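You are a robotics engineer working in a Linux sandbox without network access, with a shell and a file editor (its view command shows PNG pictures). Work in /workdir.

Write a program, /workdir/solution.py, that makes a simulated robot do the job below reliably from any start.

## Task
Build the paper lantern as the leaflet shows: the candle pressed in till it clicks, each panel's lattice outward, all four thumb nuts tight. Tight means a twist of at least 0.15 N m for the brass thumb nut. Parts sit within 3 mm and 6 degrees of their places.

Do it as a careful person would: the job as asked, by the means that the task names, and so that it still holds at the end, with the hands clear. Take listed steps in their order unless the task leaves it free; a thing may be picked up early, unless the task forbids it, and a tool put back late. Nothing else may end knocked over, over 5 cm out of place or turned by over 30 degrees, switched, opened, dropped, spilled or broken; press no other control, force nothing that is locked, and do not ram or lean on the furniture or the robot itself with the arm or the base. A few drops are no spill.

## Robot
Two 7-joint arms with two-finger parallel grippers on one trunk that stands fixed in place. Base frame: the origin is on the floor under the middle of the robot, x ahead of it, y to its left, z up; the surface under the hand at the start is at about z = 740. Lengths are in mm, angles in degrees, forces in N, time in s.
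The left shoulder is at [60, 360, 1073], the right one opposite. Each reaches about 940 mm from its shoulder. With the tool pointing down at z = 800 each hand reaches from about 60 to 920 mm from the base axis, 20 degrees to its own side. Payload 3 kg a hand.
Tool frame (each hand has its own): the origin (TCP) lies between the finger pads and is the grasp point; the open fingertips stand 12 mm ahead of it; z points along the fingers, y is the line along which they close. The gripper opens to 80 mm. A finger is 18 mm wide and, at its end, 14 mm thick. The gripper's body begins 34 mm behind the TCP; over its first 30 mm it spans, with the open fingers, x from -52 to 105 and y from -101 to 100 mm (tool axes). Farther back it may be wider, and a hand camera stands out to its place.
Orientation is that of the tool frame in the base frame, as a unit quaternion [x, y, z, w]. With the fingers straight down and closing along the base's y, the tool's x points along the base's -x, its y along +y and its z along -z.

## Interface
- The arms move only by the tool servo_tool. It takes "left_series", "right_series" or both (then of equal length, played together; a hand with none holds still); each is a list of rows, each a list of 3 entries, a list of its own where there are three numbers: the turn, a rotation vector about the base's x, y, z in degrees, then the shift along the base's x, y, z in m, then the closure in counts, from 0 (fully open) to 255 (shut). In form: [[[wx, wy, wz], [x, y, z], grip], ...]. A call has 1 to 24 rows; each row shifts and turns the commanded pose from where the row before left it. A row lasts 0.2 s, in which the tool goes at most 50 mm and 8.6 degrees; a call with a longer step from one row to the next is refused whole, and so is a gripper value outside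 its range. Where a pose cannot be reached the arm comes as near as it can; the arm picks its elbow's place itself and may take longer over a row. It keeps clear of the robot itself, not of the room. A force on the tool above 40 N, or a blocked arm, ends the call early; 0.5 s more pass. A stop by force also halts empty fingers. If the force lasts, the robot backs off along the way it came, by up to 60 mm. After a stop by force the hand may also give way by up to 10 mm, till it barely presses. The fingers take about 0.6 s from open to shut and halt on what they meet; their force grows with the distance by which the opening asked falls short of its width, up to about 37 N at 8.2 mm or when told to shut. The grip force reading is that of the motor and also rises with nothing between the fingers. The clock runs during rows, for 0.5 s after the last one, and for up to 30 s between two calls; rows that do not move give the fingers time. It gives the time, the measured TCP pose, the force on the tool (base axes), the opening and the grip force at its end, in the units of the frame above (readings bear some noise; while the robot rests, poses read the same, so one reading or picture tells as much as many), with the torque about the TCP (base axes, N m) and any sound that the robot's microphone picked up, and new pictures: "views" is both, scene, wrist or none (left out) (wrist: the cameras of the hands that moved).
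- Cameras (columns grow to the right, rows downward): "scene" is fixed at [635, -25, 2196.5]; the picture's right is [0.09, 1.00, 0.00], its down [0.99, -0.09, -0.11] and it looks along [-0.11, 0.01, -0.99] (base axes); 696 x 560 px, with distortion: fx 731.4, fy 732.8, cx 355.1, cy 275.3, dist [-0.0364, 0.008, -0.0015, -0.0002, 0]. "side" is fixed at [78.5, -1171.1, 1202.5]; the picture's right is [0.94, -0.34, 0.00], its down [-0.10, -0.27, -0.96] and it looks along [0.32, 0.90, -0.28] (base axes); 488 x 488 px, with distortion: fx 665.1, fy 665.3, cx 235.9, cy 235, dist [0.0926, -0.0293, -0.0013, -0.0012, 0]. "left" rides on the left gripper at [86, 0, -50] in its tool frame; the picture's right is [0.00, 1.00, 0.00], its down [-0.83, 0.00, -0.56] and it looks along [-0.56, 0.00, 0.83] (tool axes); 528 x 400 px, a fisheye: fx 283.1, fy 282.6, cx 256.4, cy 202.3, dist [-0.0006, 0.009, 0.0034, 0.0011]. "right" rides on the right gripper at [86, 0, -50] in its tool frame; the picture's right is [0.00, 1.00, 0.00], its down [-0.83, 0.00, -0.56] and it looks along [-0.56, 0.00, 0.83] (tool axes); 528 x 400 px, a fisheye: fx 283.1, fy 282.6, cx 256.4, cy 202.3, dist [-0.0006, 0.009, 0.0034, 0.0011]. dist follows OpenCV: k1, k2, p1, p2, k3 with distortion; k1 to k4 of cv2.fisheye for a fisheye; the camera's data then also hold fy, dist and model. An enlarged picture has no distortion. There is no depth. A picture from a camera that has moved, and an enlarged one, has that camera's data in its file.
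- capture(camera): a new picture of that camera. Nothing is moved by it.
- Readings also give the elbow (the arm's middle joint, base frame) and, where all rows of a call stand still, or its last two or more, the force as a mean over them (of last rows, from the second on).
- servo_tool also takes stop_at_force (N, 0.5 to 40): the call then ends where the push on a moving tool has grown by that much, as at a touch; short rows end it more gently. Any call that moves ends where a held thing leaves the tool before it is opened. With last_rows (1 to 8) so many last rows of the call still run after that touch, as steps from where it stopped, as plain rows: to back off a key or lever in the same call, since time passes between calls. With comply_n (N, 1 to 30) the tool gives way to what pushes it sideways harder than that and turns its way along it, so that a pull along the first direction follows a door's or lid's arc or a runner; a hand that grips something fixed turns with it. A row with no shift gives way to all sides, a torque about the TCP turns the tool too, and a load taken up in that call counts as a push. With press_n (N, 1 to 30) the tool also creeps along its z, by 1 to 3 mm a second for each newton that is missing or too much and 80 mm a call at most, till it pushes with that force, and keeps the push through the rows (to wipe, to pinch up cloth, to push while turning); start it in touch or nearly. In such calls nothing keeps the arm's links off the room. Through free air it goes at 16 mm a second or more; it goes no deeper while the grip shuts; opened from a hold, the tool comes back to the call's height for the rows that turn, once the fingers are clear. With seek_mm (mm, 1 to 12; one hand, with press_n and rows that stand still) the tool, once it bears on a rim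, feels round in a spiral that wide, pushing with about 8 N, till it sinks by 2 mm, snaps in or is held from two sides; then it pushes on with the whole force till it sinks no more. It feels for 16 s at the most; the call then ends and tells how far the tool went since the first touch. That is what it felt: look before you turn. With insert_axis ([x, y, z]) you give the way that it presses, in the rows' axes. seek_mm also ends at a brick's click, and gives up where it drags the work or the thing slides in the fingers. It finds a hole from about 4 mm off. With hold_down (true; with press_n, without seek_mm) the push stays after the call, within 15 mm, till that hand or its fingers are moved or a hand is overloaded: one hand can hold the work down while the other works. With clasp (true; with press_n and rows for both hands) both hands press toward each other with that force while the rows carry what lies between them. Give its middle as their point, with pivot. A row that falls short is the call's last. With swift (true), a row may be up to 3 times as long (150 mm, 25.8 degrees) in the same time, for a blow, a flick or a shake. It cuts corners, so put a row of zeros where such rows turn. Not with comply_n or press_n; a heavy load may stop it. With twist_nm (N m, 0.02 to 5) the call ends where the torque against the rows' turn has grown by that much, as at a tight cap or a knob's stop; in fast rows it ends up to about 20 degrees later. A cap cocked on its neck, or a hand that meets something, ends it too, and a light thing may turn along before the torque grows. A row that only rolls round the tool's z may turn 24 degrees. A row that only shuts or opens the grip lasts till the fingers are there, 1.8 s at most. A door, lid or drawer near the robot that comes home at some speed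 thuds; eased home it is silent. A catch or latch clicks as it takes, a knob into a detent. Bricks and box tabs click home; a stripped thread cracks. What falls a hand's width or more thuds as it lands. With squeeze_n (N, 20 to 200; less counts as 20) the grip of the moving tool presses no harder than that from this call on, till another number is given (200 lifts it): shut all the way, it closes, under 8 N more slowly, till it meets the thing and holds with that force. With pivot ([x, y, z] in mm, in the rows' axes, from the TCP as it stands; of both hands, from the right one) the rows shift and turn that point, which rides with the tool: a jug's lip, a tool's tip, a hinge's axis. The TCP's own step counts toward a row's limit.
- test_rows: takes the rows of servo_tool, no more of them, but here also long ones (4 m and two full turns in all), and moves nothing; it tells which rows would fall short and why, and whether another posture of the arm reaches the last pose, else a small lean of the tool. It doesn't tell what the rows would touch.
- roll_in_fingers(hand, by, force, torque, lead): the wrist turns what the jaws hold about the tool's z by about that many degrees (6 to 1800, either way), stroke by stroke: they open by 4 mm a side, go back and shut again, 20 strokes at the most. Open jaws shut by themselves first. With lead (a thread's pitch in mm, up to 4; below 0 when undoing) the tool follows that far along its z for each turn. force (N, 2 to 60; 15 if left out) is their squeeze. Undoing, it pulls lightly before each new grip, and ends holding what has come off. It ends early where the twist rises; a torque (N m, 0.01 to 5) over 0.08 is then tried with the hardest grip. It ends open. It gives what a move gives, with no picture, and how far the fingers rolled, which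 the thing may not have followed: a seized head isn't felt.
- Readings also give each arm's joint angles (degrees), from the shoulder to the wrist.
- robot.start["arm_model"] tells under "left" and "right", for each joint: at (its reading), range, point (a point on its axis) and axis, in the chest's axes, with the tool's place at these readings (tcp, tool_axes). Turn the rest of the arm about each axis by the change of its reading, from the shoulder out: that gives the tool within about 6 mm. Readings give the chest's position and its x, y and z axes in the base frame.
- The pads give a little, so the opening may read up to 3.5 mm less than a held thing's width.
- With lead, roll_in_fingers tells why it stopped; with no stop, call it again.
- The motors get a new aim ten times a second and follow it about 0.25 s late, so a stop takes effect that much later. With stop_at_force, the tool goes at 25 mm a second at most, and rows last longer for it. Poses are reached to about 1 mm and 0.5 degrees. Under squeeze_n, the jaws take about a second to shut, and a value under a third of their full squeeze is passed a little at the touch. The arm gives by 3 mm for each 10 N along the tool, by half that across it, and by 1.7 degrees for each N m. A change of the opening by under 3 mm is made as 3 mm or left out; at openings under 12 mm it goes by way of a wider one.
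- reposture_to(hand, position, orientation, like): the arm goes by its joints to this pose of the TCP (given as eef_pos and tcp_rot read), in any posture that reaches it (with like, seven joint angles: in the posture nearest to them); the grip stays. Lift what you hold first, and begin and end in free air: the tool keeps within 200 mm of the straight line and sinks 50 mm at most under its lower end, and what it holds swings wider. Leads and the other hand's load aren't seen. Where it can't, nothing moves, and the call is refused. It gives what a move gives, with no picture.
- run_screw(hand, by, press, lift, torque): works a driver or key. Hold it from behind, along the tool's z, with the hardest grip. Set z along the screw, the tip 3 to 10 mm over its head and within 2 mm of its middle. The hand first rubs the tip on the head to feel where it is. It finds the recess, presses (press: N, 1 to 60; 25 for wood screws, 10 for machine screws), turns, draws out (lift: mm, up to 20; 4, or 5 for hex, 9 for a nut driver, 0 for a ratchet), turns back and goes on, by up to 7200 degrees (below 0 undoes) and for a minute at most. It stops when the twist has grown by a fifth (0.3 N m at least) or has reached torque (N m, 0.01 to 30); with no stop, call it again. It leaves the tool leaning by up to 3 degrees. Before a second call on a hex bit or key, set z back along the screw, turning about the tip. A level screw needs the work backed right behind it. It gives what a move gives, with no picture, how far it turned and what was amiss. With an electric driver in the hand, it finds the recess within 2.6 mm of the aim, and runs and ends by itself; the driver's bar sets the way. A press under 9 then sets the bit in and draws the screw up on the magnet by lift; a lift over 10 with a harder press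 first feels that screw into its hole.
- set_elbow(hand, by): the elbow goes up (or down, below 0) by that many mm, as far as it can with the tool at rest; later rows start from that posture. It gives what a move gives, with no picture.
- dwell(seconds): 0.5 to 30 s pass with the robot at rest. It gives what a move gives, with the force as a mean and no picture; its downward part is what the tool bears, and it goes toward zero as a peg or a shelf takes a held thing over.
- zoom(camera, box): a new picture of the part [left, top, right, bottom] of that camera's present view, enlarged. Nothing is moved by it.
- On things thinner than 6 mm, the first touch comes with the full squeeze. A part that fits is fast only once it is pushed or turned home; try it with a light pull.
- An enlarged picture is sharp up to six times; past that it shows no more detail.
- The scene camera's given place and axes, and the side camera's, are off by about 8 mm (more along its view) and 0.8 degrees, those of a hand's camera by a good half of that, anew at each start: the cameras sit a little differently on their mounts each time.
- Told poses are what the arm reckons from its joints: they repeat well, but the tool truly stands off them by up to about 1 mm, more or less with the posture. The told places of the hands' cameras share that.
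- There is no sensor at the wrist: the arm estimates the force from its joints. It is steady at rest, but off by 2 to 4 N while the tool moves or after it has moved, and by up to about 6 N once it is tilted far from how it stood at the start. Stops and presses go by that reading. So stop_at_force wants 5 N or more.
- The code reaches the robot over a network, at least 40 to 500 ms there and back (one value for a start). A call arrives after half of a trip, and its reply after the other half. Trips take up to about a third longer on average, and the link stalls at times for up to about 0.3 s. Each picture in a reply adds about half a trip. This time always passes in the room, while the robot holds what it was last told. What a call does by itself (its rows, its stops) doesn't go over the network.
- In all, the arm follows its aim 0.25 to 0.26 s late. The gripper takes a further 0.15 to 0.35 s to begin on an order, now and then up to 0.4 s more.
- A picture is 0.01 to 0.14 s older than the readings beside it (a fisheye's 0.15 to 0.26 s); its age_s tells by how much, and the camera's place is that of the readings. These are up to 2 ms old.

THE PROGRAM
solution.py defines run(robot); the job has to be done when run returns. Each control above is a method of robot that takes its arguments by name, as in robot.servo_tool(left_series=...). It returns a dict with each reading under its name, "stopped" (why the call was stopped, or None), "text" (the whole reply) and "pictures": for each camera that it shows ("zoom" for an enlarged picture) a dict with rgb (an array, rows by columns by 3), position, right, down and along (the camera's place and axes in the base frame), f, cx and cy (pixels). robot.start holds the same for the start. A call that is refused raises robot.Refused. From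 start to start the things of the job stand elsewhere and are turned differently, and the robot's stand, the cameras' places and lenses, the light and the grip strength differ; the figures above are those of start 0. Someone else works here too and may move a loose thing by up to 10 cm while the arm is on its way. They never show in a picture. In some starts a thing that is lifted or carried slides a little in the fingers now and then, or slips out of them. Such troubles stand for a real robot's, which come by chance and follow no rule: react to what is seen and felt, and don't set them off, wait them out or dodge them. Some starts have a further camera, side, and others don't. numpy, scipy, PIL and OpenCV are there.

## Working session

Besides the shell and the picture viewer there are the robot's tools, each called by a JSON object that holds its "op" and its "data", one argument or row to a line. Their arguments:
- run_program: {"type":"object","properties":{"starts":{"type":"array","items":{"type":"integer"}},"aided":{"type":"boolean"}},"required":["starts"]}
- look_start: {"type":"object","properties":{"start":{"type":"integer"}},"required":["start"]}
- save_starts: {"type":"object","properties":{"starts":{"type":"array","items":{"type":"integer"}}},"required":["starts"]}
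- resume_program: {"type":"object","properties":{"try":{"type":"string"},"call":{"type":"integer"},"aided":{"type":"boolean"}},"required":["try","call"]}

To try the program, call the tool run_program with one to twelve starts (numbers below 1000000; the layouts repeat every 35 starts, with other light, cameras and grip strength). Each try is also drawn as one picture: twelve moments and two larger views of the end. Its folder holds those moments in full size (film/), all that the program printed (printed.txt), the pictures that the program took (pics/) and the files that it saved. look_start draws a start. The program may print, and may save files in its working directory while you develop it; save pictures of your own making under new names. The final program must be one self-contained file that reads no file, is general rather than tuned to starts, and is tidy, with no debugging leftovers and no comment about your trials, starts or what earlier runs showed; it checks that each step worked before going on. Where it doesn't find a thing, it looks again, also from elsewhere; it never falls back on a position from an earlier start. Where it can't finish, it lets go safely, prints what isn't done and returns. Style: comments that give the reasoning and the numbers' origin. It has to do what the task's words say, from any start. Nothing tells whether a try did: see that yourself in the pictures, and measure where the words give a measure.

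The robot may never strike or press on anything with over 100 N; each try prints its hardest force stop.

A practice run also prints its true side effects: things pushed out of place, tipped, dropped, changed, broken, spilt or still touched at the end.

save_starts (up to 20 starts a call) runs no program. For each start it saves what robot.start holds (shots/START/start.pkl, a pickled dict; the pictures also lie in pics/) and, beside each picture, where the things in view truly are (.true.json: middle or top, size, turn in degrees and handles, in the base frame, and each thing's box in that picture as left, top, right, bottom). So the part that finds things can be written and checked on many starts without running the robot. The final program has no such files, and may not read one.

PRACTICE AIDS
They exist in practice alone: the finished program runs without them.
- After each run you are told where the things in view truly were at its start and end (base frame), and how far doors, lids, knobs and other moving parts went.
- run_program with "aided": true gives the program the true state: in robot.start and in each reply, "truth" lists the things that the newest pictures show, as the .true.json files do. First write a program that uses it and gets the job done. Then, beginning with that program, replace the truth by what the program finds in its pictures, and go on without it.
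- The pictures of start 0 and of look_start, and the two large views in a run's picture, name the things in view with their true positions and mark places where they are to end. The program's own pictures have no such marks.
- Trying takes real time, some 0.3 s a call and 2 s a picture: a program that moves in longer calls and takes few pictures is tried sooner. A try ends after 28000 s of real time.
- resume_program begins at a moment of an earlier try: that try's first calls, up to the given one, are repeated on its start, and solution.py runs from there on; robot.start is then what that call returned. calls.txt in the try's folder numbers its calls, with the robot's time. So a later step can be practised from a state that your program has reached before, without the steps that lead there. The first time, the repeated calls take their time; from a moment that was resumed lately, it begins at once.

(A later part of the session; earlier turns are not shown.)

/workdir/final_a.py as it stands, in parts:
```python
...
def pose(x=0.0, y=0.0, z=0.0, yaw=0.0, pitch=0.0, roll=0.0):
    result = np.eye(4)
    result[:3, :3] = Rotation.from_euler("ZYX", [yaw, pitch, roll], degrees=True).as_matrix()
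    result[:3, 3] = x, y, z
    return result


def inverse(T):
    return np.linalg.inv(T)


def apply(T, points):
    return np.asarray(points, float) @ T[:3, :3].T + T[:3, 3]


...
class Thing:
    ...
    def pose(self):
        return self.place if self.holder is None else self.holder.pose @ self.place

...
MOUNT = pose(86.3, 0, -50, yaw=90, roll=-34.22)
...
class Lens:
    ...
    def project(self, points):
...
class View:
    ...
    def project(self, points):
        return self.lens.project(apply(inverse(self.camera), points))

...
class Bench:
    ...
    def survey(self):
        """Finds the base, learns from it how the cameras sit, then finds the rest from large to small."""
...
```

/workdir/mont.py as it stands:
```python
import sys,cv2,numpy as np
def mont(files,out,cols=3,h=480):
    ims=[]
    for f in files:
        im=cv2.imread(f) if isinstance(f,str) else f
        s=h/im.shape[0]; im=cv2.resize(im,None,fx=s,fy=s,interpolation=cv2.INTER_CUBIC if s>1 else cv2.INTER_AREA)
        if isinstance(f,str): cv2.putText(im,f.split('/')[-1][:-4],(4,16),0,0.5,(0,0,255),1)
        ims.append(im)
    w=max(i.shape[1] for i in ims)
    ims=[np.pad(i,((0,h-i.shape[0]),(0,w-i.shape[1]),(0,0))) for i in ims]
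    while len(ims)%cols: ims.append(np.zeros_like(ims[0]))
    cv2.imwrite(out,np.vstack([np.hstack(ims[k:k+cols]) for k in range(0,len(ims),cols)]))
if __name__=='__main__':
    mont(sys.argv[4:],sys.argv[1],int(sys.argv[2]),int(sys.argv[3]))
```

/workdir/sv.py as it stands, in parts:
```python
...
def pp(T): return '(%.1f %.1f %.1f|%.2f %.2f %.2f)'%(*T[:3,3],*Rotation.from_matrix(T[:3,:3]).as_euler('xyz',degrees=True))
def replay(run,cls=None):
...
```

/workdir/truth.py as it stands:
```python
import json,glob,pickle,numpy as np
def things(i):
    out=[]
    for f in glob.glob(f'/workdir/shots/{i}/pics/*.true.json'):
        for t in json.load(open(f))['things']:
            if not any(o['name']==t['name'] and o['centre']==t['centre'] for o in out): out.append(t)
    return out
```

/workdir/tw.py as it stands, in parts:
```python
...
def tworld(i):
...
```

{"op": "run_program", "data": {
  "starts": [146,147,148,149,150,151,152,153,154,155,156,157]
}}

```text
start 146: the program ran to its end; ended at 1843 s after 829 calls; force stops 0; side effects: none; picture: runs/069_start146/film.png
truly, at the start (base frame, mm): lantern base middle [441.0, -12.0, 760.0], turned 9.0 degrees; lantern post middle [718.0, -28.0, 835.0], turned -7.0 degrees; paper panel middle [618.0, 194.0, 812.0], turned -86.0 degrees; lantern post middle [711.0, -87.0, 835.0], turned -97.0 degrees; paper panel middle [662.0, 197.0, 812.0], turned -86.0 degrees; lantern post middle [771.0, -94.0, 835.0], turned 83.0 degrees; paper panel middle [697.0, 199.0, 812.0], turned -86.0 degrees; lantern post middle [778.0, -34.0, 835.0], turned 173.0 degrees; paper panel middle [742.0, 202.0, 812.0], turned -86.0 degrees; lantern top frame middle [681.0, 456.0, 747.0], turned -142.0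 degrees; candle middle [723.0, -322.0, 758.0], turned 91.0 degrees; brass thumb nut middle [674.0, -297.0, 748.0], turned 89.0 degrees; brass thumb nut middle [725.0, -205.0, 748.0], turned -104.0 degrees; brass thumb nut middle [563.0, -332.0, 748.0], turned 74.0 degrees; brass thumb nut middle [662.0, -217.0, 748.0], turned 62.0 degrees; post stand middle [744.0, -61.0, 754.0], turned -97.0 degrees
truly, at the end (base frame, mm): lantern base middle [438.0, -10.0, 760.0], turned 45.0 degrees; lantern post middle [354.0, -11.0, 837.0], turned -48.0 degrees; paper panel middle [396.0, -53.0, 834.0], turned -44.0 degrees; lantern post middle [437.0, 74.0, 837.0], turned -139.0 degrees; paper panel middle [481.0, -52.0, 835.0], turned 46.0 degrees; lantern post middle [438.0, -95.0, 837.0], turned 41.0 degrees; paper panel middle [480.0, 32.0, 834.0], turned 136.0 degrees; lantern post middle [523.0, -10.0, 837.0], turned 132.0 degrees; paper panel middle [395.0, 32.0, 834.0], turned -134.0 degrees; lantern top frame middle [439.0, -10.0, 907.0], turned 136.0 degrees; candle middle [438.0, -10.0, 800.0], turned 151.0 degrees; brass thumb nut middle [437.0, 74.0, 922.0], turned 102.0 degrees; brass thumb nut middle [353.0, -11.0, 922.0], turned -87.0 degrees; brass thumb nut middle [523.0, -10.0, 923.0], turned 99.0 degrees; brass thumb nut middle [438.0, -95.0, 923.0], turned 83.0 degrees
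Setback: the frame is no longer where it was measured
The lantern is built.

start 147: the program ran to its end; ended at 1459 s after 603 calls; force stops 0; side effects: none; picture: runs/069_start147/film.png
truly, at the start (base frame, mm): lantern base middle [556.0, 25.0, 760.0], turned 178.0 degrees; lantern post middle [749.0, -110.0, 835.0], turned 25.0 degrees; paper panel middle [583.0, 290.0, 812.0], turned -115.0 degrees; lantern post middle [774.0, -164.0, 835.0], turned -65.0 degrees; paper panel middle [623.0, 271.0, 812.0], turned -115.0 degrees; lantern post middle [828.0, -139.0, 835.0], turned 115.0 degrees; paper panel middle [656.0, 256.0, 812.0], turned -115.0 degrees; lantern post middle [803.0, -85.0, 835.0], turned -155.0 degrees; paper panel middle [696.0, 237.0, 812.0], turned -115.0 degrees; lantern top frame middle [607.0, 487.0, 747.0], turned -6.0 degrees; candle middle [435.0, -145.0, 758.0], turned -175.0 degrees; brass thumb nut middle [557.0, -295.0, 748.0], turned 19.0 degrees; brass thumb nut middle [649.0, -284.0, 748.0], turned -71.0 degrees; brass thumb nut middle [592.0, -118.0, 748.0], turned 68.0 degrees; brass thumb nut middle [836.0, -341.0, 748.0], turned 68.0 degrees; panel stand middle [639.0, 263.0, 753.0], turned -115.0 degrees
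truly, at the end (base frame, mm): lantern base middle [506.0, 44.0, 760.0], turned 144.0 degrees; lantern post middle [519.0, -39.0, 837.0], turned 50.0 degrees; paper panel middle [471.0, -4.0, 834.0], turned -36.0 degrees; lantern post middle [422.0, 31.0, 837.0], turned -40.0 degrees; paper panel middle [541.0, 93.0, 834.0], turned 145.0 degrees; lantern post middle [492.0, 127.0, 837.0], turned -129.0 degrees; paper panel middle [554.0, 9.0, 834.0], turned 55.0 degrees; lantern post middle [589.0, 58.0, 837.0], turned 140.0 degrees; paper panel middle [457.0, 79.0, 834.0], turned -126.0 degrees; lantern top frame middle [505.0, 44.0, 907.0], turned -35.0 degrees; candle middle [506.0, 44.0, 800.0], turned 159.0 degrees; brass thumb nut middle [492.0, 127.0, 922.0], turned 76.0 degrees; brass thumb nut middle [422.0, 31.0, 922.0], turned 0.0 degrees; brass thumb nut middle [519.0, -39.0, 923.0], turned 13.0 degrees; brass thumb nut middle [589.0, 58.0, 923.0], turned 127.0 degrees
The lantern is built.

start 148: the program ran to its end; ended at 1720 s after 650 calls; force stops 0; side effects: none; picture: runs/069_start148/film.png
truly, at the start (base frame, mm): lantern base middle [752.0, 145.0, 760.0], turned -164.0 degrees; lantern post middle [675.0, 9.0, 835.0], turned -8.0 degrees; paper panel middle [630.0, 355.0, 812.0], turned -99.0 degrees; lantern post middle [666.0, -50.0, 835.0], turned -98.0 degrees; paper panel middle [674.0, 348.0, 812.0], turned -99.0 degrees; lantern post middle [726.0, -59.0, 835.0], turned 82.0 degrees; paper panel middle [709.0, 343.0, 812.0], turned -99.0 degrees; lantern post middle [734.0, 1.0, 835.0], turned 172.0 degrees; paper panel middle [753.0, 336.0, 812.0], turned -99.0 degrees; lantern top frame middle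 [702.0, 559.0, 747.0], turned -85.0 degrees; candle middle [583.0, 2.0, 758.0], turned -18.0 degrees; brass thumb nut middle [747.0, -308.0, 748.0], turned -178.0 degrees; brass thumb nut middle [609.0, -255.0, 748.0], turned 33.0 degrees; brass thumb nut middle [802.0, -76.0, 748.0], turned -132.0 degrees; brass thumb nut middle [829.0, -144.0, 748.0], turned 159.0 degrees; panel stand middle [692.0, 346.0, 753.0], turned -99.0 degrees
truly, at the end (base frame, mm): lantern base middle [441.0, 147.0, 760.0], turned -120.0 degrees; lantern post middle [359.0, 125.0, 837.0], turned -35.0 degrees; paper panel middle [410.0, 95.0, 834.0], turned -30.0 degrees; lantern post middle [419.0, 229.0, 837.0], turned -124.0 degrees; paper panel middle [471.0, 198.0, 834.0], turned 151.0 degrees; lantern post middle [463.0, 65.0, 837.0], turned 55.0 degrees; paper panel middle [493.0, 116.0, 834.0], turned 61.0 degrees; lantern post middle [523.0, 168.0, 837.0], turned 146.0 degrees; paper panel middle [389.0, 177.0, 834.0], turned -119.0 degrees; lantern top frame middle [441.0, 147.0, 907.0], turned -120.0 degrees; candle middle [441.0, 147.0, 800.0], turned -14.0 degrees; brass thumb nut middle [419.0, 229.0, 922.0], turned -145.0 degrees; brass thumb nut middle [359.0, 125.0, 922.0], turned 78.0 degrees; brass thumb nut middle [463.0, 65.0, 922.0], turned -98.0 degrees; brass thumb nut middle [523.0, 168.0, 922.0], turned -166.0 degrees
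The lantern is built.

start 149: the program ran to its end; ended at 264 s after 130 calls; force stops 0; side effects: none; picture: runs/069_start149/film.png
truly, at the start (base frame, mm): lantern base middle [636.0, 112.0, 760.0], turned -85.0 degrees; lantern post middle [673.0, -68.0, 835.0], turned -22.0 degrees; paper panel middle [553.0, 282.0, 812.0], turned -78.0 degrees; lantern post middle [651.0, -123.0, 835.0], turned -112.0 degrees; paper panel middle [597.0, 291.0, 812.0], turned -78.0 degrees; lantern post middle [706.0, -146.0, 835.0], turned 68.0 degrees; paper panel middle [632.0, 298.0, 812.0], turned -78.0 degrees; lantern post middle [729.0, -90.0, 835.0], turned 158.0 degrees; paper panel middle [675.0, 307.0, 812.0], turned -78.0 degrees; lantern top frame middle [522.0, 535.0, 747.0], turned 13.0 degrees; candle middle [530.0, -149.0, 758.0], turned 158.0 degrees; brass thumb nut middle [802.0, -212.0, 748.0], turned 109.0 degrees; brass thumb nut middle [571.0, -270.0, 748.0], turned 101.0 degrees; brass thumb nut middle [882.0, -149.0, 748.0], turned 68.0 degrees; brass thumb nut middle [774.0, 98.0, 748.0], turned 152.0 degrees; panel stand middle [614.0, 295.0, 753.0], turned -78.0 degrees
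truly, at the end (base frame, mm): lantern base middle [636.0, 112.0, 760.0], turned -85.0 degrees; lantern post middle [673.0, -68.0, 835.0], turned -22.0 degrees; paper panel middle [553.0, 282.0, 812.0], turned -78.0 degrees; lantern post middle [651.0, -123.0, 835.0], turned -112.0 degrees; paper panel middle [597.0, 291.0, 812.0], turned -78.0 degrees; lantern post middle [706.0, -146.0, 835.0], turned 68.0 degrees; paper panel middle [632.0, 298.0, 812.0], turned -78.0 degrees; lantern post middle [729.0, -90.0, 835.0], turned 158.0 degrees; paper panel middle [675.0, 307.0, 812.0], turned -78.0 degrees; lantern top frame middle [522.0, 535.0, 747.0], turned 13.0 degrees; candle middle [530.0, -149.0, 758.0], turned 158.0 degrees; brass thumb nut middle [802.0, -212.0, 748.0], turned 109.0 degrees; brass thumb nut middle [571.0, -270.0, 748.0], turned 101.0 degrees; brass thumb nut middle [882.0, -149.0, 748.0], turned 68.0 degrees; brass thumb nut middle [774.0, 98.0, 748.0], turned 152.0 degrees
Setback: the right camera's views don't agree
Setback: the right camera's views don't agree
Setback: the right camera's views don't agree
Giving up: a step failed again and again
Not done, left to fit: 1 of 1 candle, 4 of 4 posts, 4 of 4 panels, 1 of 1 top frame, 4 of 4 thumb nuts

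start 150: the program ran to its end; ended at 1656 s after 671 calls; force stops 0; side effects: none; picture: runs/069_start150/film.png
truly, at the start (base frame, mm): lantern base middle [728.0, 43.0, 760.0], turned 178.0 degrees; lantern post middle [660.0, -104.0, 835.0], turned 10.0 degrees; paper panel middle [548.0, 252.0, 812.0], turned -107.0 degrees; lantern post middle [670.0, -163.0, 835.0], turned -80.0 degrees; paper panel middle [591.0, 238.0, 812.0], turned -107.0 degrees; lantern post middle [729.0, -153.0, 835.0], turned 100.0 degrees; paper panel middle [625.0, 228.0, 812.0], turned -107.0 degrees; lantern post middle [719.0, -94.0, 835.0], turned -170.0 degrees; paper panel middle [667.0, 214.0, 812.0], turned -107.0 degrees; lantern top frame middle [589.0, 454.0, 747.0], turned -22.0 degrees; candle middle [568.0, 74.0, 758.0], turned 0.0 degrees; brass thumb nut middle [680.0, -392.0, 748.0], turned 91.0 degrees; brass thumb nut middle [764.0, -264.0, 748.0], turned -169.0 degrees; brass thumb nut middle [617.0, -295.0, 748.0], turned -143.0 degrees; brass thumb nut middle [501.0, -203.0, 748.0], turned -19.0 degrees; panel stand middle [608.0, 233.0, 753.0], turned -107.0 degrees
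truly, at the end (base frame, mm): lantern base middle [449.0, -27.0, 760.0], turned 135.0 degrees; lantern post middle [364.0, -27.0, 837.0], turned -49.0 degrees; paper panel middle [407.0, 15.0, 835.0], turned -135.0 degrees; lantern post middle [448.0, -112.0, 837.0], turned 41.0 degrees; paper panel middle [491.0, 15.0, 835.0], turned 135.0 degrees; lantern post middle [450.0, 57.0, 837.0], turned -139.0 degrees; paper panel middle [491.0, -70.0, 835.0], turned 45.0 degrees; lantern post middle [533.0, -28.0, 837.0], turned 130.0 degrees; paper panel middle [406.0, -69.0, 835.0], turned -45.0 degrees; lantern top frame middle [450.0, -27.0, 907.0], turned -45.0 degrees; candle middle [449.0, -27.0, 800.0], turned 98.0 degrees; brass thumb nut middle [364.0, -26.0, 922.0], turned 141.0 degrees; brass thumb nut middle [448.0, -111.0, 923.0], turned 139.0 degrees; brass thumb nut middle [449.0, 57.0, 922.0], turned -80.0 degrees; brass thumb nut middle [533.0, -28.0, 923.0], turned -84.0 degrees
Setback: the candle has slipped from the fingers
Setback: the nut has slipped from the fingers
The lantern is built.

start 151: the program ran to its end; ended at 1623 s after 680 calls; force stops 0; side effects: none; picture: runs/069_start151/film.png
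truly, at the start (base frame, mm): lantern base middle [438.0, -72.0, 760.0], turned 158.0 degrees; lantern post middle [734.0, -108.0, 835.0], turned -19.0 degrees; paper panel middle [625.0, 177.0, 812.0], turned -125.0 degrees; lantern post middle [714.0, -165.0, 835.0], turned -109.0 degrees; paper panel middle [662.0, 152.0, 812.0], turned -125.0 degrees; lantern post middle [771.0, -184.0, 835.0], turned 71.0 degrees; paper panel middle [691.0, 132.0, 812.0], turned -125.0 degrees; lantern post middle [791.0, -127.0, 835.0], turned 161.0 degrees; paper panel middle [727.0, 106.0, 812.0], turned -125.0 degrees; lantern top frame middle [452.0, 293.0, 747.0], turned -6.0 degrees; candle middle [520.0, -373.0, 758.0], turned 168.0 degrees; brass thumb nut middle [602.0, -294.0, 748.0], turned 172.0 degrees; brass thumb nut middle [612.0, -169.0, 748.0], turned 141.0 degrees; brass thumb nut middle [589.0, -370.0, 748.0], turned 152.0 degrees; brass thumb nut middle [822.0, -296.0, 748.0], turned 120.0 degrees; panel stand middle [676.0, 142.0, 753.0], turned -125.0 degrees
truly, at the end (base frame, mm): lantern base middle [440.0, -77.0, 760.0], turned 130.0 degrees; lantern post middle [356.0, -70.0, 837.0], turned -53.0 degrees; paper panel middle [401.0, -32.0, 834.0], turned -139.0 degrees; lantern post middle [433.0, -161.0, 837.0], turned 36.0 degrees; paper panel middle [486.0, -38.0, 834.0], turned 131.0 degrees; lantern post middle [447.0, 7.0, 837.0], turned -143.0 degrees; paper panel middle [479.0, -123.0, 834.0], turned 41.0 degrees; lantern post middle [525.0, -84.0, 837.0], turned 126.0 degrees; paper panel middle [394.0, -116.0, 834.0], turned -49.0 degrees; lantern top frame middle [441.0, -76.0, 907.0], turned -49.0 degrees; candle middle [440.0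, -77.0, 800.0], turned -46.0 degrees; brass thumb nut middle [447.0, 7.0, 922.0], turned -134.0 degrees; brass thumb nut middle [433.0, -161.0, 922.0], turned 67.0 degrees; brass thumb nut middle [356.0, -70.0, 922.0], turned -163.0 degrees; brass thumb nut middle [525.0, -84.0, 922.0], turned 166.0 degrees
Setback: the right arm was stopped on its way: stopped in row 5 (right hand): the held thing left the tool; the commanded pose is now the measured one
Setback: the fingers closed to 0.0 mm, not on the nut
The lantern is built.

start 152: the program ran to its end; ended at 1577 s after 679 calls; force stops 0; side effects: none; picture: runs/069_start152/film.png
truly, at the start (base frame, mm): lantern base middle [672.0, -75.0, 760.0], turned -93.0 degrees; lantern post middle [725.0, -248.0, 835.0], turned -3.0 degrees; paper panel middle [554.0, 132.0, 812.0], turned -109.0 degrees; lantern post middle [722.0, -308.0, 835.0], turned -93.0 degrees; paper panel middle [596.0, 117.0, 812.0], turned -109.0 degrees; lantern post middle [782.0, -311.0, 835.0], turned 87.0 degrees; paper panel middle [629.0, 106.0, 812.0], turned -109.0 degrees; lantern post middle [784.0, -251.0, 835.0], turned 177.0 degrees; paper panel middle [671.0, 91.0, 812.0], turned -109.0 degrees; lantern top frame middle [550.0, 327.0, 747.0], turned 36.0 degrees; candle middle [714.0, -381.0, 758.0], turned 174.0 degrees; brass thumb nut middle [638.0, -381.0, 748.0], turned -136.0 degrees; brass thumb nut middle [683.0, -443.0, 748.0], turned 80.0 degrees; brass thumb nut middle [594.0, -221.0, 748.0], turned -92.0 degrees; brass thumb nut middle [544.0, -268.0, 748.0], turned 6.0 degrees; panel stand middle [612.0, 112.0, 753.0], turned -109.0 degrees
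truly, at the end (base frame, mm): lantern base middle [451.0, -101.0, 760.0], turned -50.0 degrees; lantern post middle [444.0, -185.0, 837.0], turned 36.0 degrees; paper panel middle [413.0, -55.0, 834.0], turned -139.0 degrees; lantern post middle [367.0, -94.0, 837.0], turned -53.0 degrees; paper panel middle [497.0, -62.0, 834.0], turned 131.0 degrees; lantern post middle [458.0, -16.0, 837.0], turned -143.0 degrees; paper panel middle [490.0, -147.0, 834.0], turned 41.0 degrees; lantern post middle [535.0, -108.0, 837.0], turned 127.0 degrees; paper panel middle [406.0, -140.0, 834.0], turned -49.0 degrees; lantern top frame middle [452.0, -101.0, 907.0], turned -50.0 degrees; candle middle [451.0, -101.0, 800.0], turned -50.0 degrees; brass thumb nut middle [367.0, -94.0, 922.0], turned -112.0 degrees; brass thumb nut middle [458.0, -16.0, 922.0], turned 104.0 degrees; brass thumb nut middle [535.0, -108.0, 922.0], turned -61.0 degrees; brass thumb nut middle [444.0, -185.0, 922.0], turned 4.0 degrees
Setback: the base is no longer where it was measured
The lantern is built.

start 153: the program ran to its end; ended at 1885 s after 775 calls; force stops 0; side effects: none; picture: runs/069_start153/film.png
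truly, at the start (base frame, mm): lantern base middle [570.0, -122.0, 760.0], turned -5.0 degrees; lantern post middle [687.0, -270.0, 835.0], turned 3.0 degrees; paper panel middle [561.0, 64.0, 812.0], turned -81.0 degrees; lantern post middle [690.0, -330.0, 835.0], turned -87.0 degrees; paper panel middle [605.0, 71.0, 812.0], turned -81.0 degrees; lantern post middle [750.0, -327.0, 835.0], turned 93.0 degrees; paper panel middle [640.0, 77.0, 812.0], turned -81.0 degrees; lantern post middle [747.0, -267.0, 835.0], turned -177.0 degrees; paper panel middle [684.0, 84.0, 812.0], turned -81.0 degrees; lantern top frame middle [615.0, 252.0, 747.0], turned 90.0 degrees; candle middle [769.0, -407.0, 758.0], turned 99.0 degrees; brass thumb nut middle [697.0, -199.0, 748.0], turned 13.0 degrees; brass thumb nut middle [839.0, -220.0, 748.0], turned 75.0 degrees; brass thumb nut middle [596.0, -264.0, 748.0], turned 123.0 degrees; brass thumb nut middle [612.0, -553.0, 748.0], turned -5.0 degrees; panel stand middle [623.0, 74.0, 753.0], turned -81.0 degrees
truly, at the end (base frame, mm): lantern base middle [444.0, -150.0, 760.0], turned 36.0 degrees; lantern post middle [430.0, -233.0, 837.0], turned 32.0 degrees; paper panel middle [395.0, -185.0, 835.0], turned -54.0 degrees; lantern post middle [360.0, -136.0, 837.0], turned -58.0 degrees; paper panel middle [492.0, -114.0, 835.0], turned 126.0 degrees; lantern post middle [527.0, -163.0, 837.0], turned 122.0 degrees; paper panel middle [479.0, -198.0, 834.0], turned 37.0 degrees; lantern post middle [457.0, -66.0, 837.0], turned -148.0 degrees; paper panel middle [409.0, -101.0, 834.0], turned -144.0 degrees; lantern top frame middle [445.0, -150.0, 907.0], turned 36.0 degrees; candle middle [444.0, -150.0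, 800.0], turned -101.0 degrees; brass thumb nut middle [457.0, -65.0, 922.0], turned 10.0 degrees; brass thumb nut middle [527.0, -162.0, 923.0], turned 97.0 degrees; brass thumb nut middle [360.0, -136.0, 923.0], turned 128.0 degrees; brass thumb nut middle [430.0, -233.0, 923.0], turned -30.0 degrees
Setback: the candle has been moved
Setback: the nut has slipped from the fingers
Setback: the nut has slipped from the fingers
The lantern is built.

start 154: the program ran to its end; ended at 2180 s after 1059 calls; force stops 0; side effects: none; picture: runs/069_start154/film.png
truly, at the start (base frame, mm): lantern base middle [741.0, 58.0, 760.0], turned 0.0 degrees; lantern post middle [720.0, -110.0, 835.0], turned 0.0 degrees; paper panel middle [712.0, 220.0, 812.0], turned -86.0 degrees; lantern post middle [720.0, -170.0, 835.0], turned -90.0 degrees; paper panel middle [756.0, 223.0, 812.0], turned -86.0 degrees; lantern post middle [780.0, -170.0, 835.0], turned 90.0 degrees; paper panel middle [792.0, 225.0, 812.0], turned -86.0 degrees; lantern post middle [780.0, -110.0, 835.0], turned 180.0 degrees; paper panel middle [836.0, 229.0, 812.0], turned -86.0 degrees; lantern top frame middle [785.0, 412.0, 747.0], turned 115.0 degrees; candle middle [651.0, -112.0, 758.0], turned 109.0 degrees; brass thumb nut middle [634.0, -391.0, 748.0], turned 33.0 degrees; brass thumb nut middle [821.0, -254.0, 748.0], turned -126.0 degrees; brass thumb nut middle [623.0, -42.0, 748.0], turned -173.0 degrees; brass thumb nut middle [863.0, -98.0, 748.0], turned 20.0 degrees; panel stand middle [774.0, 224.0, 753.0], turned -86.0 degrees
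truly, at the end (base frame, mm): lantern base middle [504.0, 99.0, 760.0], turned -32.0 degrees; lantern post middle [523.0, 17.0, 837.0], turned 56.0 degrees; paper panel middle [472.0, 48.0, 834.0], turned -31.0 degrees; lantern post middle [421.0, 79.0, 837.0], turned -36.0 degrees; paper panel middle [535.0, 150.0, 834.0], turned 149.0 degrees; lantern post middle [586.0, 119.0, 837.0], turned 144.0 degrees; paper panel middle [555.0, 67.0, 834.0], turned 59.0 degrees; lantern post middle [484.0, 181.0, 837.0], turned -126.0 degrees; paper panel middle [453.0, 130.0, 834.0], turned -121.0 degrees; lantern top frame middle [504.0, 100.0, 907.0], turned 59.0 degrees; candle middle [504.0, 99.0, 800.0], turned -56.0 degrees; brass thumb nut middle [484.0, 182.0, 923.0], turned 108.0 degrees; brass thumb nut middle [523.0, 17.0, 923.0], turned -155.0 degrees; brass thumb nut middle [421.0, 79.0, 922.0], turned 129.0 degrees; brass thumb nut middle [586.0, 119.0, 923.0], turned -39.0 degrees
Setback: the base has slipped from the fingers
Setback: the nut has slipped from the fingers
The lantern is built.

start 155: the program ran to its end; ended at 1652 s after 657 calls; force stops 0; side effects: none; picture: runs/069_start155/film.png
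truly, at the start (base frame, mm): lantern base middle [630.0, -56.0, 760.0], turned -94.0 degrees; lantern post middle [673.0, -208.0, 835.0], turned 23.0 degrees; paper panel middle [528.0, 132.0, 812.0], turned -79.0 degrees; lantern post middle [697.0, -263.0, 835.0], turned -67.0 degrees; paper panel middle [572.0, 140.0, 812.0], turned -79.0 degrees; lantern post middle [752.0, -239.0, 835.0], turned 113.0 degrees; paper panel middle [607.0, 147.0, 812.0], turned -79.0 degrees; lantern post middle [728.0, -184.0, 835.0], turned -157.0 degrees; paper panel middle [650.0, 155.0, 812.0], turned -79.0 degrees; lantern top frame middle [531.0, 372.0, 747.0], turned 45.0 degrees; candle middle [507.0, -396.0, 758.0], turned -2.0 degrees; brass thumb nut middle [756.0, -362.0, 748.0], turned 130.0 degrees; brass thumb nut middle [863.0, -410.0, 748.0], turned 8.0 degrees; brass thumb nut middle [588.0, -187.0, 748.0], turned 122.0 degrees; brass thumb nut middle [539.0, -313.0, 748.0], turned -91.0 degrees; panel stand middle [589.0, 143.0, 753.0], turned -79.0 degrees
truly, at the end (base frame, mm): lantern base middle [427.0, -98.0, 760.0], turned -53.0 degrees; lantern post middle [415.0, -182.0, 837.0], turned 32.0 degrees; paper panel middle [378.0, -134.0, 834.0], turned -53.0 degrees; lantern post middle [343.0, -85.0, 837.0], turned -58.0 degrees; paper panel middle [475.0, -62.0, 834.0], turned 127.0 degrees; lantern post middle [511.0, -111.0, 837.0], turned 122.0 degrees; paper panel middle [462.0, -146.0, 834.0], turned 37.0 degrees; lantern post middle [439.0, -14.0, 837.0], turned -148.0 degrees; paper panel middle [391.0, -50.0, 834.0], turned -143.0 degrees; lantern top frame middle [427.0, -98.0, 907.0], turned 37.0 degrees; candle middle [427.0, -98.0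, 800.0], turned 136.0 degrees; brass thumb nut middle [511.0, -111.0, 922.0], turned 136.0 degrees; brass thumb nut middle [439.0, -14.0, 922.0], turned 16.0 degrees; brass thumb nut middle [415.0, -182.0, 922.0], turned 147.0 degrees; brass thumb nut middle [343.0, -85.0, 922.0], turned -76.0 degrees
The lantern is built.

start 156: the program ran to its end; ended at 1764 s after 686 calls; force stops 1, the hardest at 40 N; side effects: none; picture: runs/069_start156/film.png
truly, at the start (base frame, mm): lantern base middle [811.0, 35.0, 760.0], turned 99.0 degrees; lantern post middle [754.0, -114.0, 835.0], turned 6.0 degrees; paper panel middle [606.0, 230.0, 812.0], turned -68.0 degrees; lantern post middle [761.0, -173.0, 835.0], turned -84.0 degrees; paper panel middle [647.0, 246.0, 812.0], turned -68.0 degrees; lantern post middle [820.0, -167.0, 835.0], turned 96.0 degrees; paper panel middle [680.0, 260.0, 812.0], turned -68.0 degrees; lantern post middle [814.0, -107.0, 835.0], turned -174.0 degrees; paper panel middle [722.0, 276.0, 812.0], turned -68.0 degrees; lantern top frame middle [688.0, 484.0, 747.0], turned 91.0 degrees; candle middle [689.0, 48.0, 758.0], turned 90.0 degrees; brass thumb nut middle [486.0, -177.0, 748.0], turned -87.0 degrees; brass thumb nut middle [606.0, -96.0, 748.0], turned 43.0 degrees; brass thumb nut middle [629.0, 59.0, 748.0], turned 83.0 degrees; brass thumb nut middle [921.0, -164.0, 748.0], turned -131.0 degrees; panel stand middle [664.0, 253.0, 753.0], turned -68.0 degrees
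truly, at the end (base frame, mm): lantern base middle [474.0, 39.0, 760.0], turned 141.0 degrees; lantern post middle [484.0, -46.0, 837.0], turned 47.0 degrees; paper panel middle [437.0, -8.0, 834.0], turned -38.0 degrees; lantern post middle [390.0, 29.0, 837.0], turned -43.0 degrees; paper panel middle [522.0, 1.0, 834.0], turned 52.0 degrees; lantern post middle [559.0, 48.0, 837.0], turned 137.0 degrees; paper panel middle [511.0, 86.0, 834.0], turned 142.0 degrees; lantern post middle [465.0, 123.0, 837.0], turned -132.0 degrees; paper panel middle [427.0, 76.0, 834.0], turned -128.0 degrees; lantern top frame middle [474.0, 39.0, 907.0], turned 52.0 degrees; candle middle [474.0, 39.0, 800.0], turned 149.0 degrees; brass thumb nut middle [390.0, 29.0, 922.0], turned -62.0 degrees; brass thumb nut middle [559.0, 48.0, 923.0], turned 53.0 degrees; brass thumb nut middle [465.0, 123.0, 922.0], turned 114.0 degrees; brass thumb nut middle [484.0, -46.0, 922.0], turned 132.0 degrees
The lantern is built.

start 157: the program ran to its end; ended at 1619 s after 620 calls; force stops 0; side effects: none; picture: runs/069_start157/film.png
truly, at the start (base frame, mm): lantern base middle [684.0, 74.0, 760.0], turned -92.0 degrees; lantern post middle [601.0, -70.0, 835.0], turned 10.0 degrees; paper panel middle [642.0, 247.0, 812.0], turned -79.0 degrees; lantern post middle [611.0, -129.0, 835.0], turned -80.0 degrees; paper panel middle [686.0, 255.0, 812.0], turned -79.0 degrees; lantern post middle [670.0, -119.0, 835.0], turned 100.0 degrees; paper panel middle [721.0, 262.0, 812.0], turned -79.0 degrees; lantern post middle [660.0, -59.0, 835.0], turned -170.0 degrees; paper panel middle [765.0, 270.0, 812.0], turned -79.0 degrees; lantern top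 frame middle [682.0, 504.0, 747.0], turned 40.0 degrees; candle middle [738.0, -315.0, 758.0], turned 5.0 degrees; brass thumb nut middle [492.0, 77.0, 748.0], turned -169.0 degrees; brass thumb nut middle [768.0, -227.0, 748.0], turned -59.0 degrees; brass thumb nut middle [552.0, 85.0, 748.0], turned 107.0 degrees; brass thumb nut middle [532.0, -109.0, 748.0], turned -163.0 degrees; post stand middle [635.0, -94.0, 754.0], turned -80.0 degrees
truly, at the end (base frame, mm): lantern base middle [421.0, -184.0, 760.0], turned -57.0 degrees; lantern post middle [404.0, -267.0, 837.0], turned 30.0 degrees; paper panel middle [371.0, -217.0, 834.0], turned -56.0 degrees; lantern post middle [338.0, -167.0, 837.0], turned -60.0 degrees; paper panel middle [471.0, -151.0, 834.0], turned 124.0 degrees; lantern post middle [504.0, -201.0, 837.0], turned 119.0 degrees; paper panel middle [454.0, -234.0, 834.0], turned 34.0 degrees; lantern post middle [438.0, -102.0, 837.0], turned -150.0 degrees; paper panel middle [388.0, -134.0, 834.0], turned -146.0 degrees; lantern top frame middle [420.0, -184.0, 907.0], turned -56.0 degrees; candle middle [421.0, -184.0, 800.0], turned -57.0 degrees; brass thumb nut middle [404.0, -267.0, 922.0], turned -162.0 degrees; brass thumb nut middle [338.0, -167.0, 922.0], turned -47.0 degrees; brass thumb nut middle [504.0, -201.0, 922.0], turned 115.0 degrees; brass thumb nut middle [437.0, -102.0, 922.0], turned -140.0 degrees
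The lantern is built.
```

```bash
cd /workdir && cmp solution.py final_a.py && diff -r src src_ctx16 && cat > t_cal.py <<'E'
from sv import *
import tw
run=sys.argv[1]; i=int(run.split('start')[1])
b=replay(run)
f0=tw.fit
store=[]
def fit2(views,unk,things,span,parts=None):
    r=f0(views,unk,things,span,parts); 
    if len(views)==5: store.append(views)
    if len(views)!=1 or span!=12 or '-v' in sys.argv: print(len(views),span,r[0].round(2),[pp(inverse(MOUNT)@a.mount.pose) for a in b.arms],b.base and pp(b.base.pose))
    else: print(r[0].round(2),pp(inverse(MOUNT)@unk[0][0].pose))
    return r
tw.fit=fit2
try: b.survey()
except (Setback,IndexError) as e: print(e)
V=store[-1]; a=b.arms[0]
print('truth',[pp(w.pose) for w in tworld(i%35) if w.kind=='base'])
base0=b.base.pose.copy(); m0=a.mount.pose.copy()
def drw(v,t,k=1):
    im=np.clip(v.rgb,0,255).astype(np.uint8)[:,:,::-1].copy()
    for u,w in v.project(apply(t.pose,t.edge_points)): cv2.circle(im,(int(round(u)),int(round(w))),1,(0,0,255),-1)
    return im
ims=[drw(a.own_view,a.tips)]+[drw(v,b.base) for v in V]
from mont import mont
mont(ims,'m.png',3,440)
for it in range(3):
    r=f0(V,[(b.base,(5,5,0,0,0,3)),(a.mount,(4,4,4,1,1,1),np.eye(4))],b.things,12,[b.base]); print('all free',r,pp(inverse(MOUNT)@a.mount.pose),pp(b.base.pose))
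E
python3 t_cal.py 069_start149 2>&1 | tail -30
```

```text
0.89 (0.1 1.7 -17.1|-0.00 0.24 -0.35)
0.25 (-3.3 -13.8 -4.0|-0.00 -0.10 0.15)
5 12 0.95 ['(0.0 0.0 0.0|0.00 0.00 -0.00)', '(-4.1 5.0 -5.8|0.12 0.05 -0.24)'] (636.5 112.2 740.0|0.00 0.00 4.76)
1 2 1.0 ['(0.0 0.0 0.0|0.00 0.00 -0.00)', '(-4.2 4.9 -5.7|0.12 0.05 -0.24)'] (636.5 112.2 740.0|0.00 0.00 4.76)
5 2 0.95 ['(0.0 0.0 0.0|0.00 0.00 -0.00)', '(-4.2 4.9 -5.7|0.12 0.06 -0.24)'] (636.5 112.2 740.0|0.00 0.00 4.77)
1 2 1.0 ['(0.0 0.0 0.0|0.00 0.00 -0.00)', '(-4.2 4.9 -5.7|0.12 0.06 -0.24)'] (636.5 112.2 740.0|0.00 0.00 4.77)
1.0 (-3.7 2.6 -11.0|-0.00 0.34 -0.50)
1.0 (-3.7 2.6 -11.1|-0.00 0.34 -0.50)
0.5 (0.7 3.9 -4.0|-0.00 -0.11 0.17)
1.0 (-3.7 2.6 -11.1|-0.00 0.34 -0.50)
0.28 (7.3 -6.7 1.2|-0.00 -0.61 0.89)
1.0 (-3.7 2.6 -11.0|-0.00 0.34 -0.50)
1.0 (-3.7 2.6 -11.1|-0.00 0.34 -0.50)
0.33 (-3.8 -9.3 -7.2|-0.00 0.35 -0.52)
1.0 (-3.7 2.6 -11.1|-0.00 0.34 -0.50)
0.19 (-5.5 -2.0 13.5|-0.01 0.98 -1.44)
1.0 (-3.7 2.6 -11.0|-0.00 0.34 -0.50)
1.0 (-3.7 2.6 -11.1|-0.00 0.34 -0.50)
0.44 (5.3 6.8 6.2|-0.00 -0.09 0.14)
1.0 (-3.7 2.6 -11.1|-0.00 0.34 -0.50)
0.17 (5.1 -7.3 -2.2|-0.00 0.10 -0.15)
5 12 0.51 ['(-2.2 3.9 -11.6|0.74 -0.44 -0.21)', '(-4.2 4.9 -5.7|0.12 0.06 -0.24)'] (634.5 110.9 740.0|0.00 0.00 4.43)
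1 2 1.0 ['(-2.0 3.8 -11.6|0.74 -0.44 -0.21)', '(-4.2 4.9 -5.7|0.12 0.06 -0.24)'] (634.5 110.9 740.0|0.00 0.00 4.43)
5 2 0.5 ['(-1.8 3.9 -11.6|0.75 -0.51 -0.13)', '(-4.2 4.9 -5.7|0.12 0.06 -0.24)'] (634.4 110.8 740.0|0.00 0.00 4.33)
1 2 1.0 ['(-1.7 3.8 -11.6|0.75 -0.51 -0.13)', '(-4.2 4.9 -5.7|0.12 0.06 -0.24)'] (634.4 110.8 740.0|0.00 0.00 4.33)
the right camera's views don't agree
truth ['(636.0 112.0 740.0|0.00 0.00 -85.00)']
all free [0.99] (-1.8 4.6 -16.4|0.52 -0.46 -0.39) (635.2 111.4 740.0|0.00 0.00 4.57)
all free [0.99] (-1.7 4.6 -16.4|0.52 -0.46 -0.39) (635.2 111.4 740.0|0.00 0.00 4.57)
all free [0.99] (-1.7 4.6 -16.4|0.52 -0.46 -0.39) (635.2 111.4 740.0|0.00 0.00 4.57)
```

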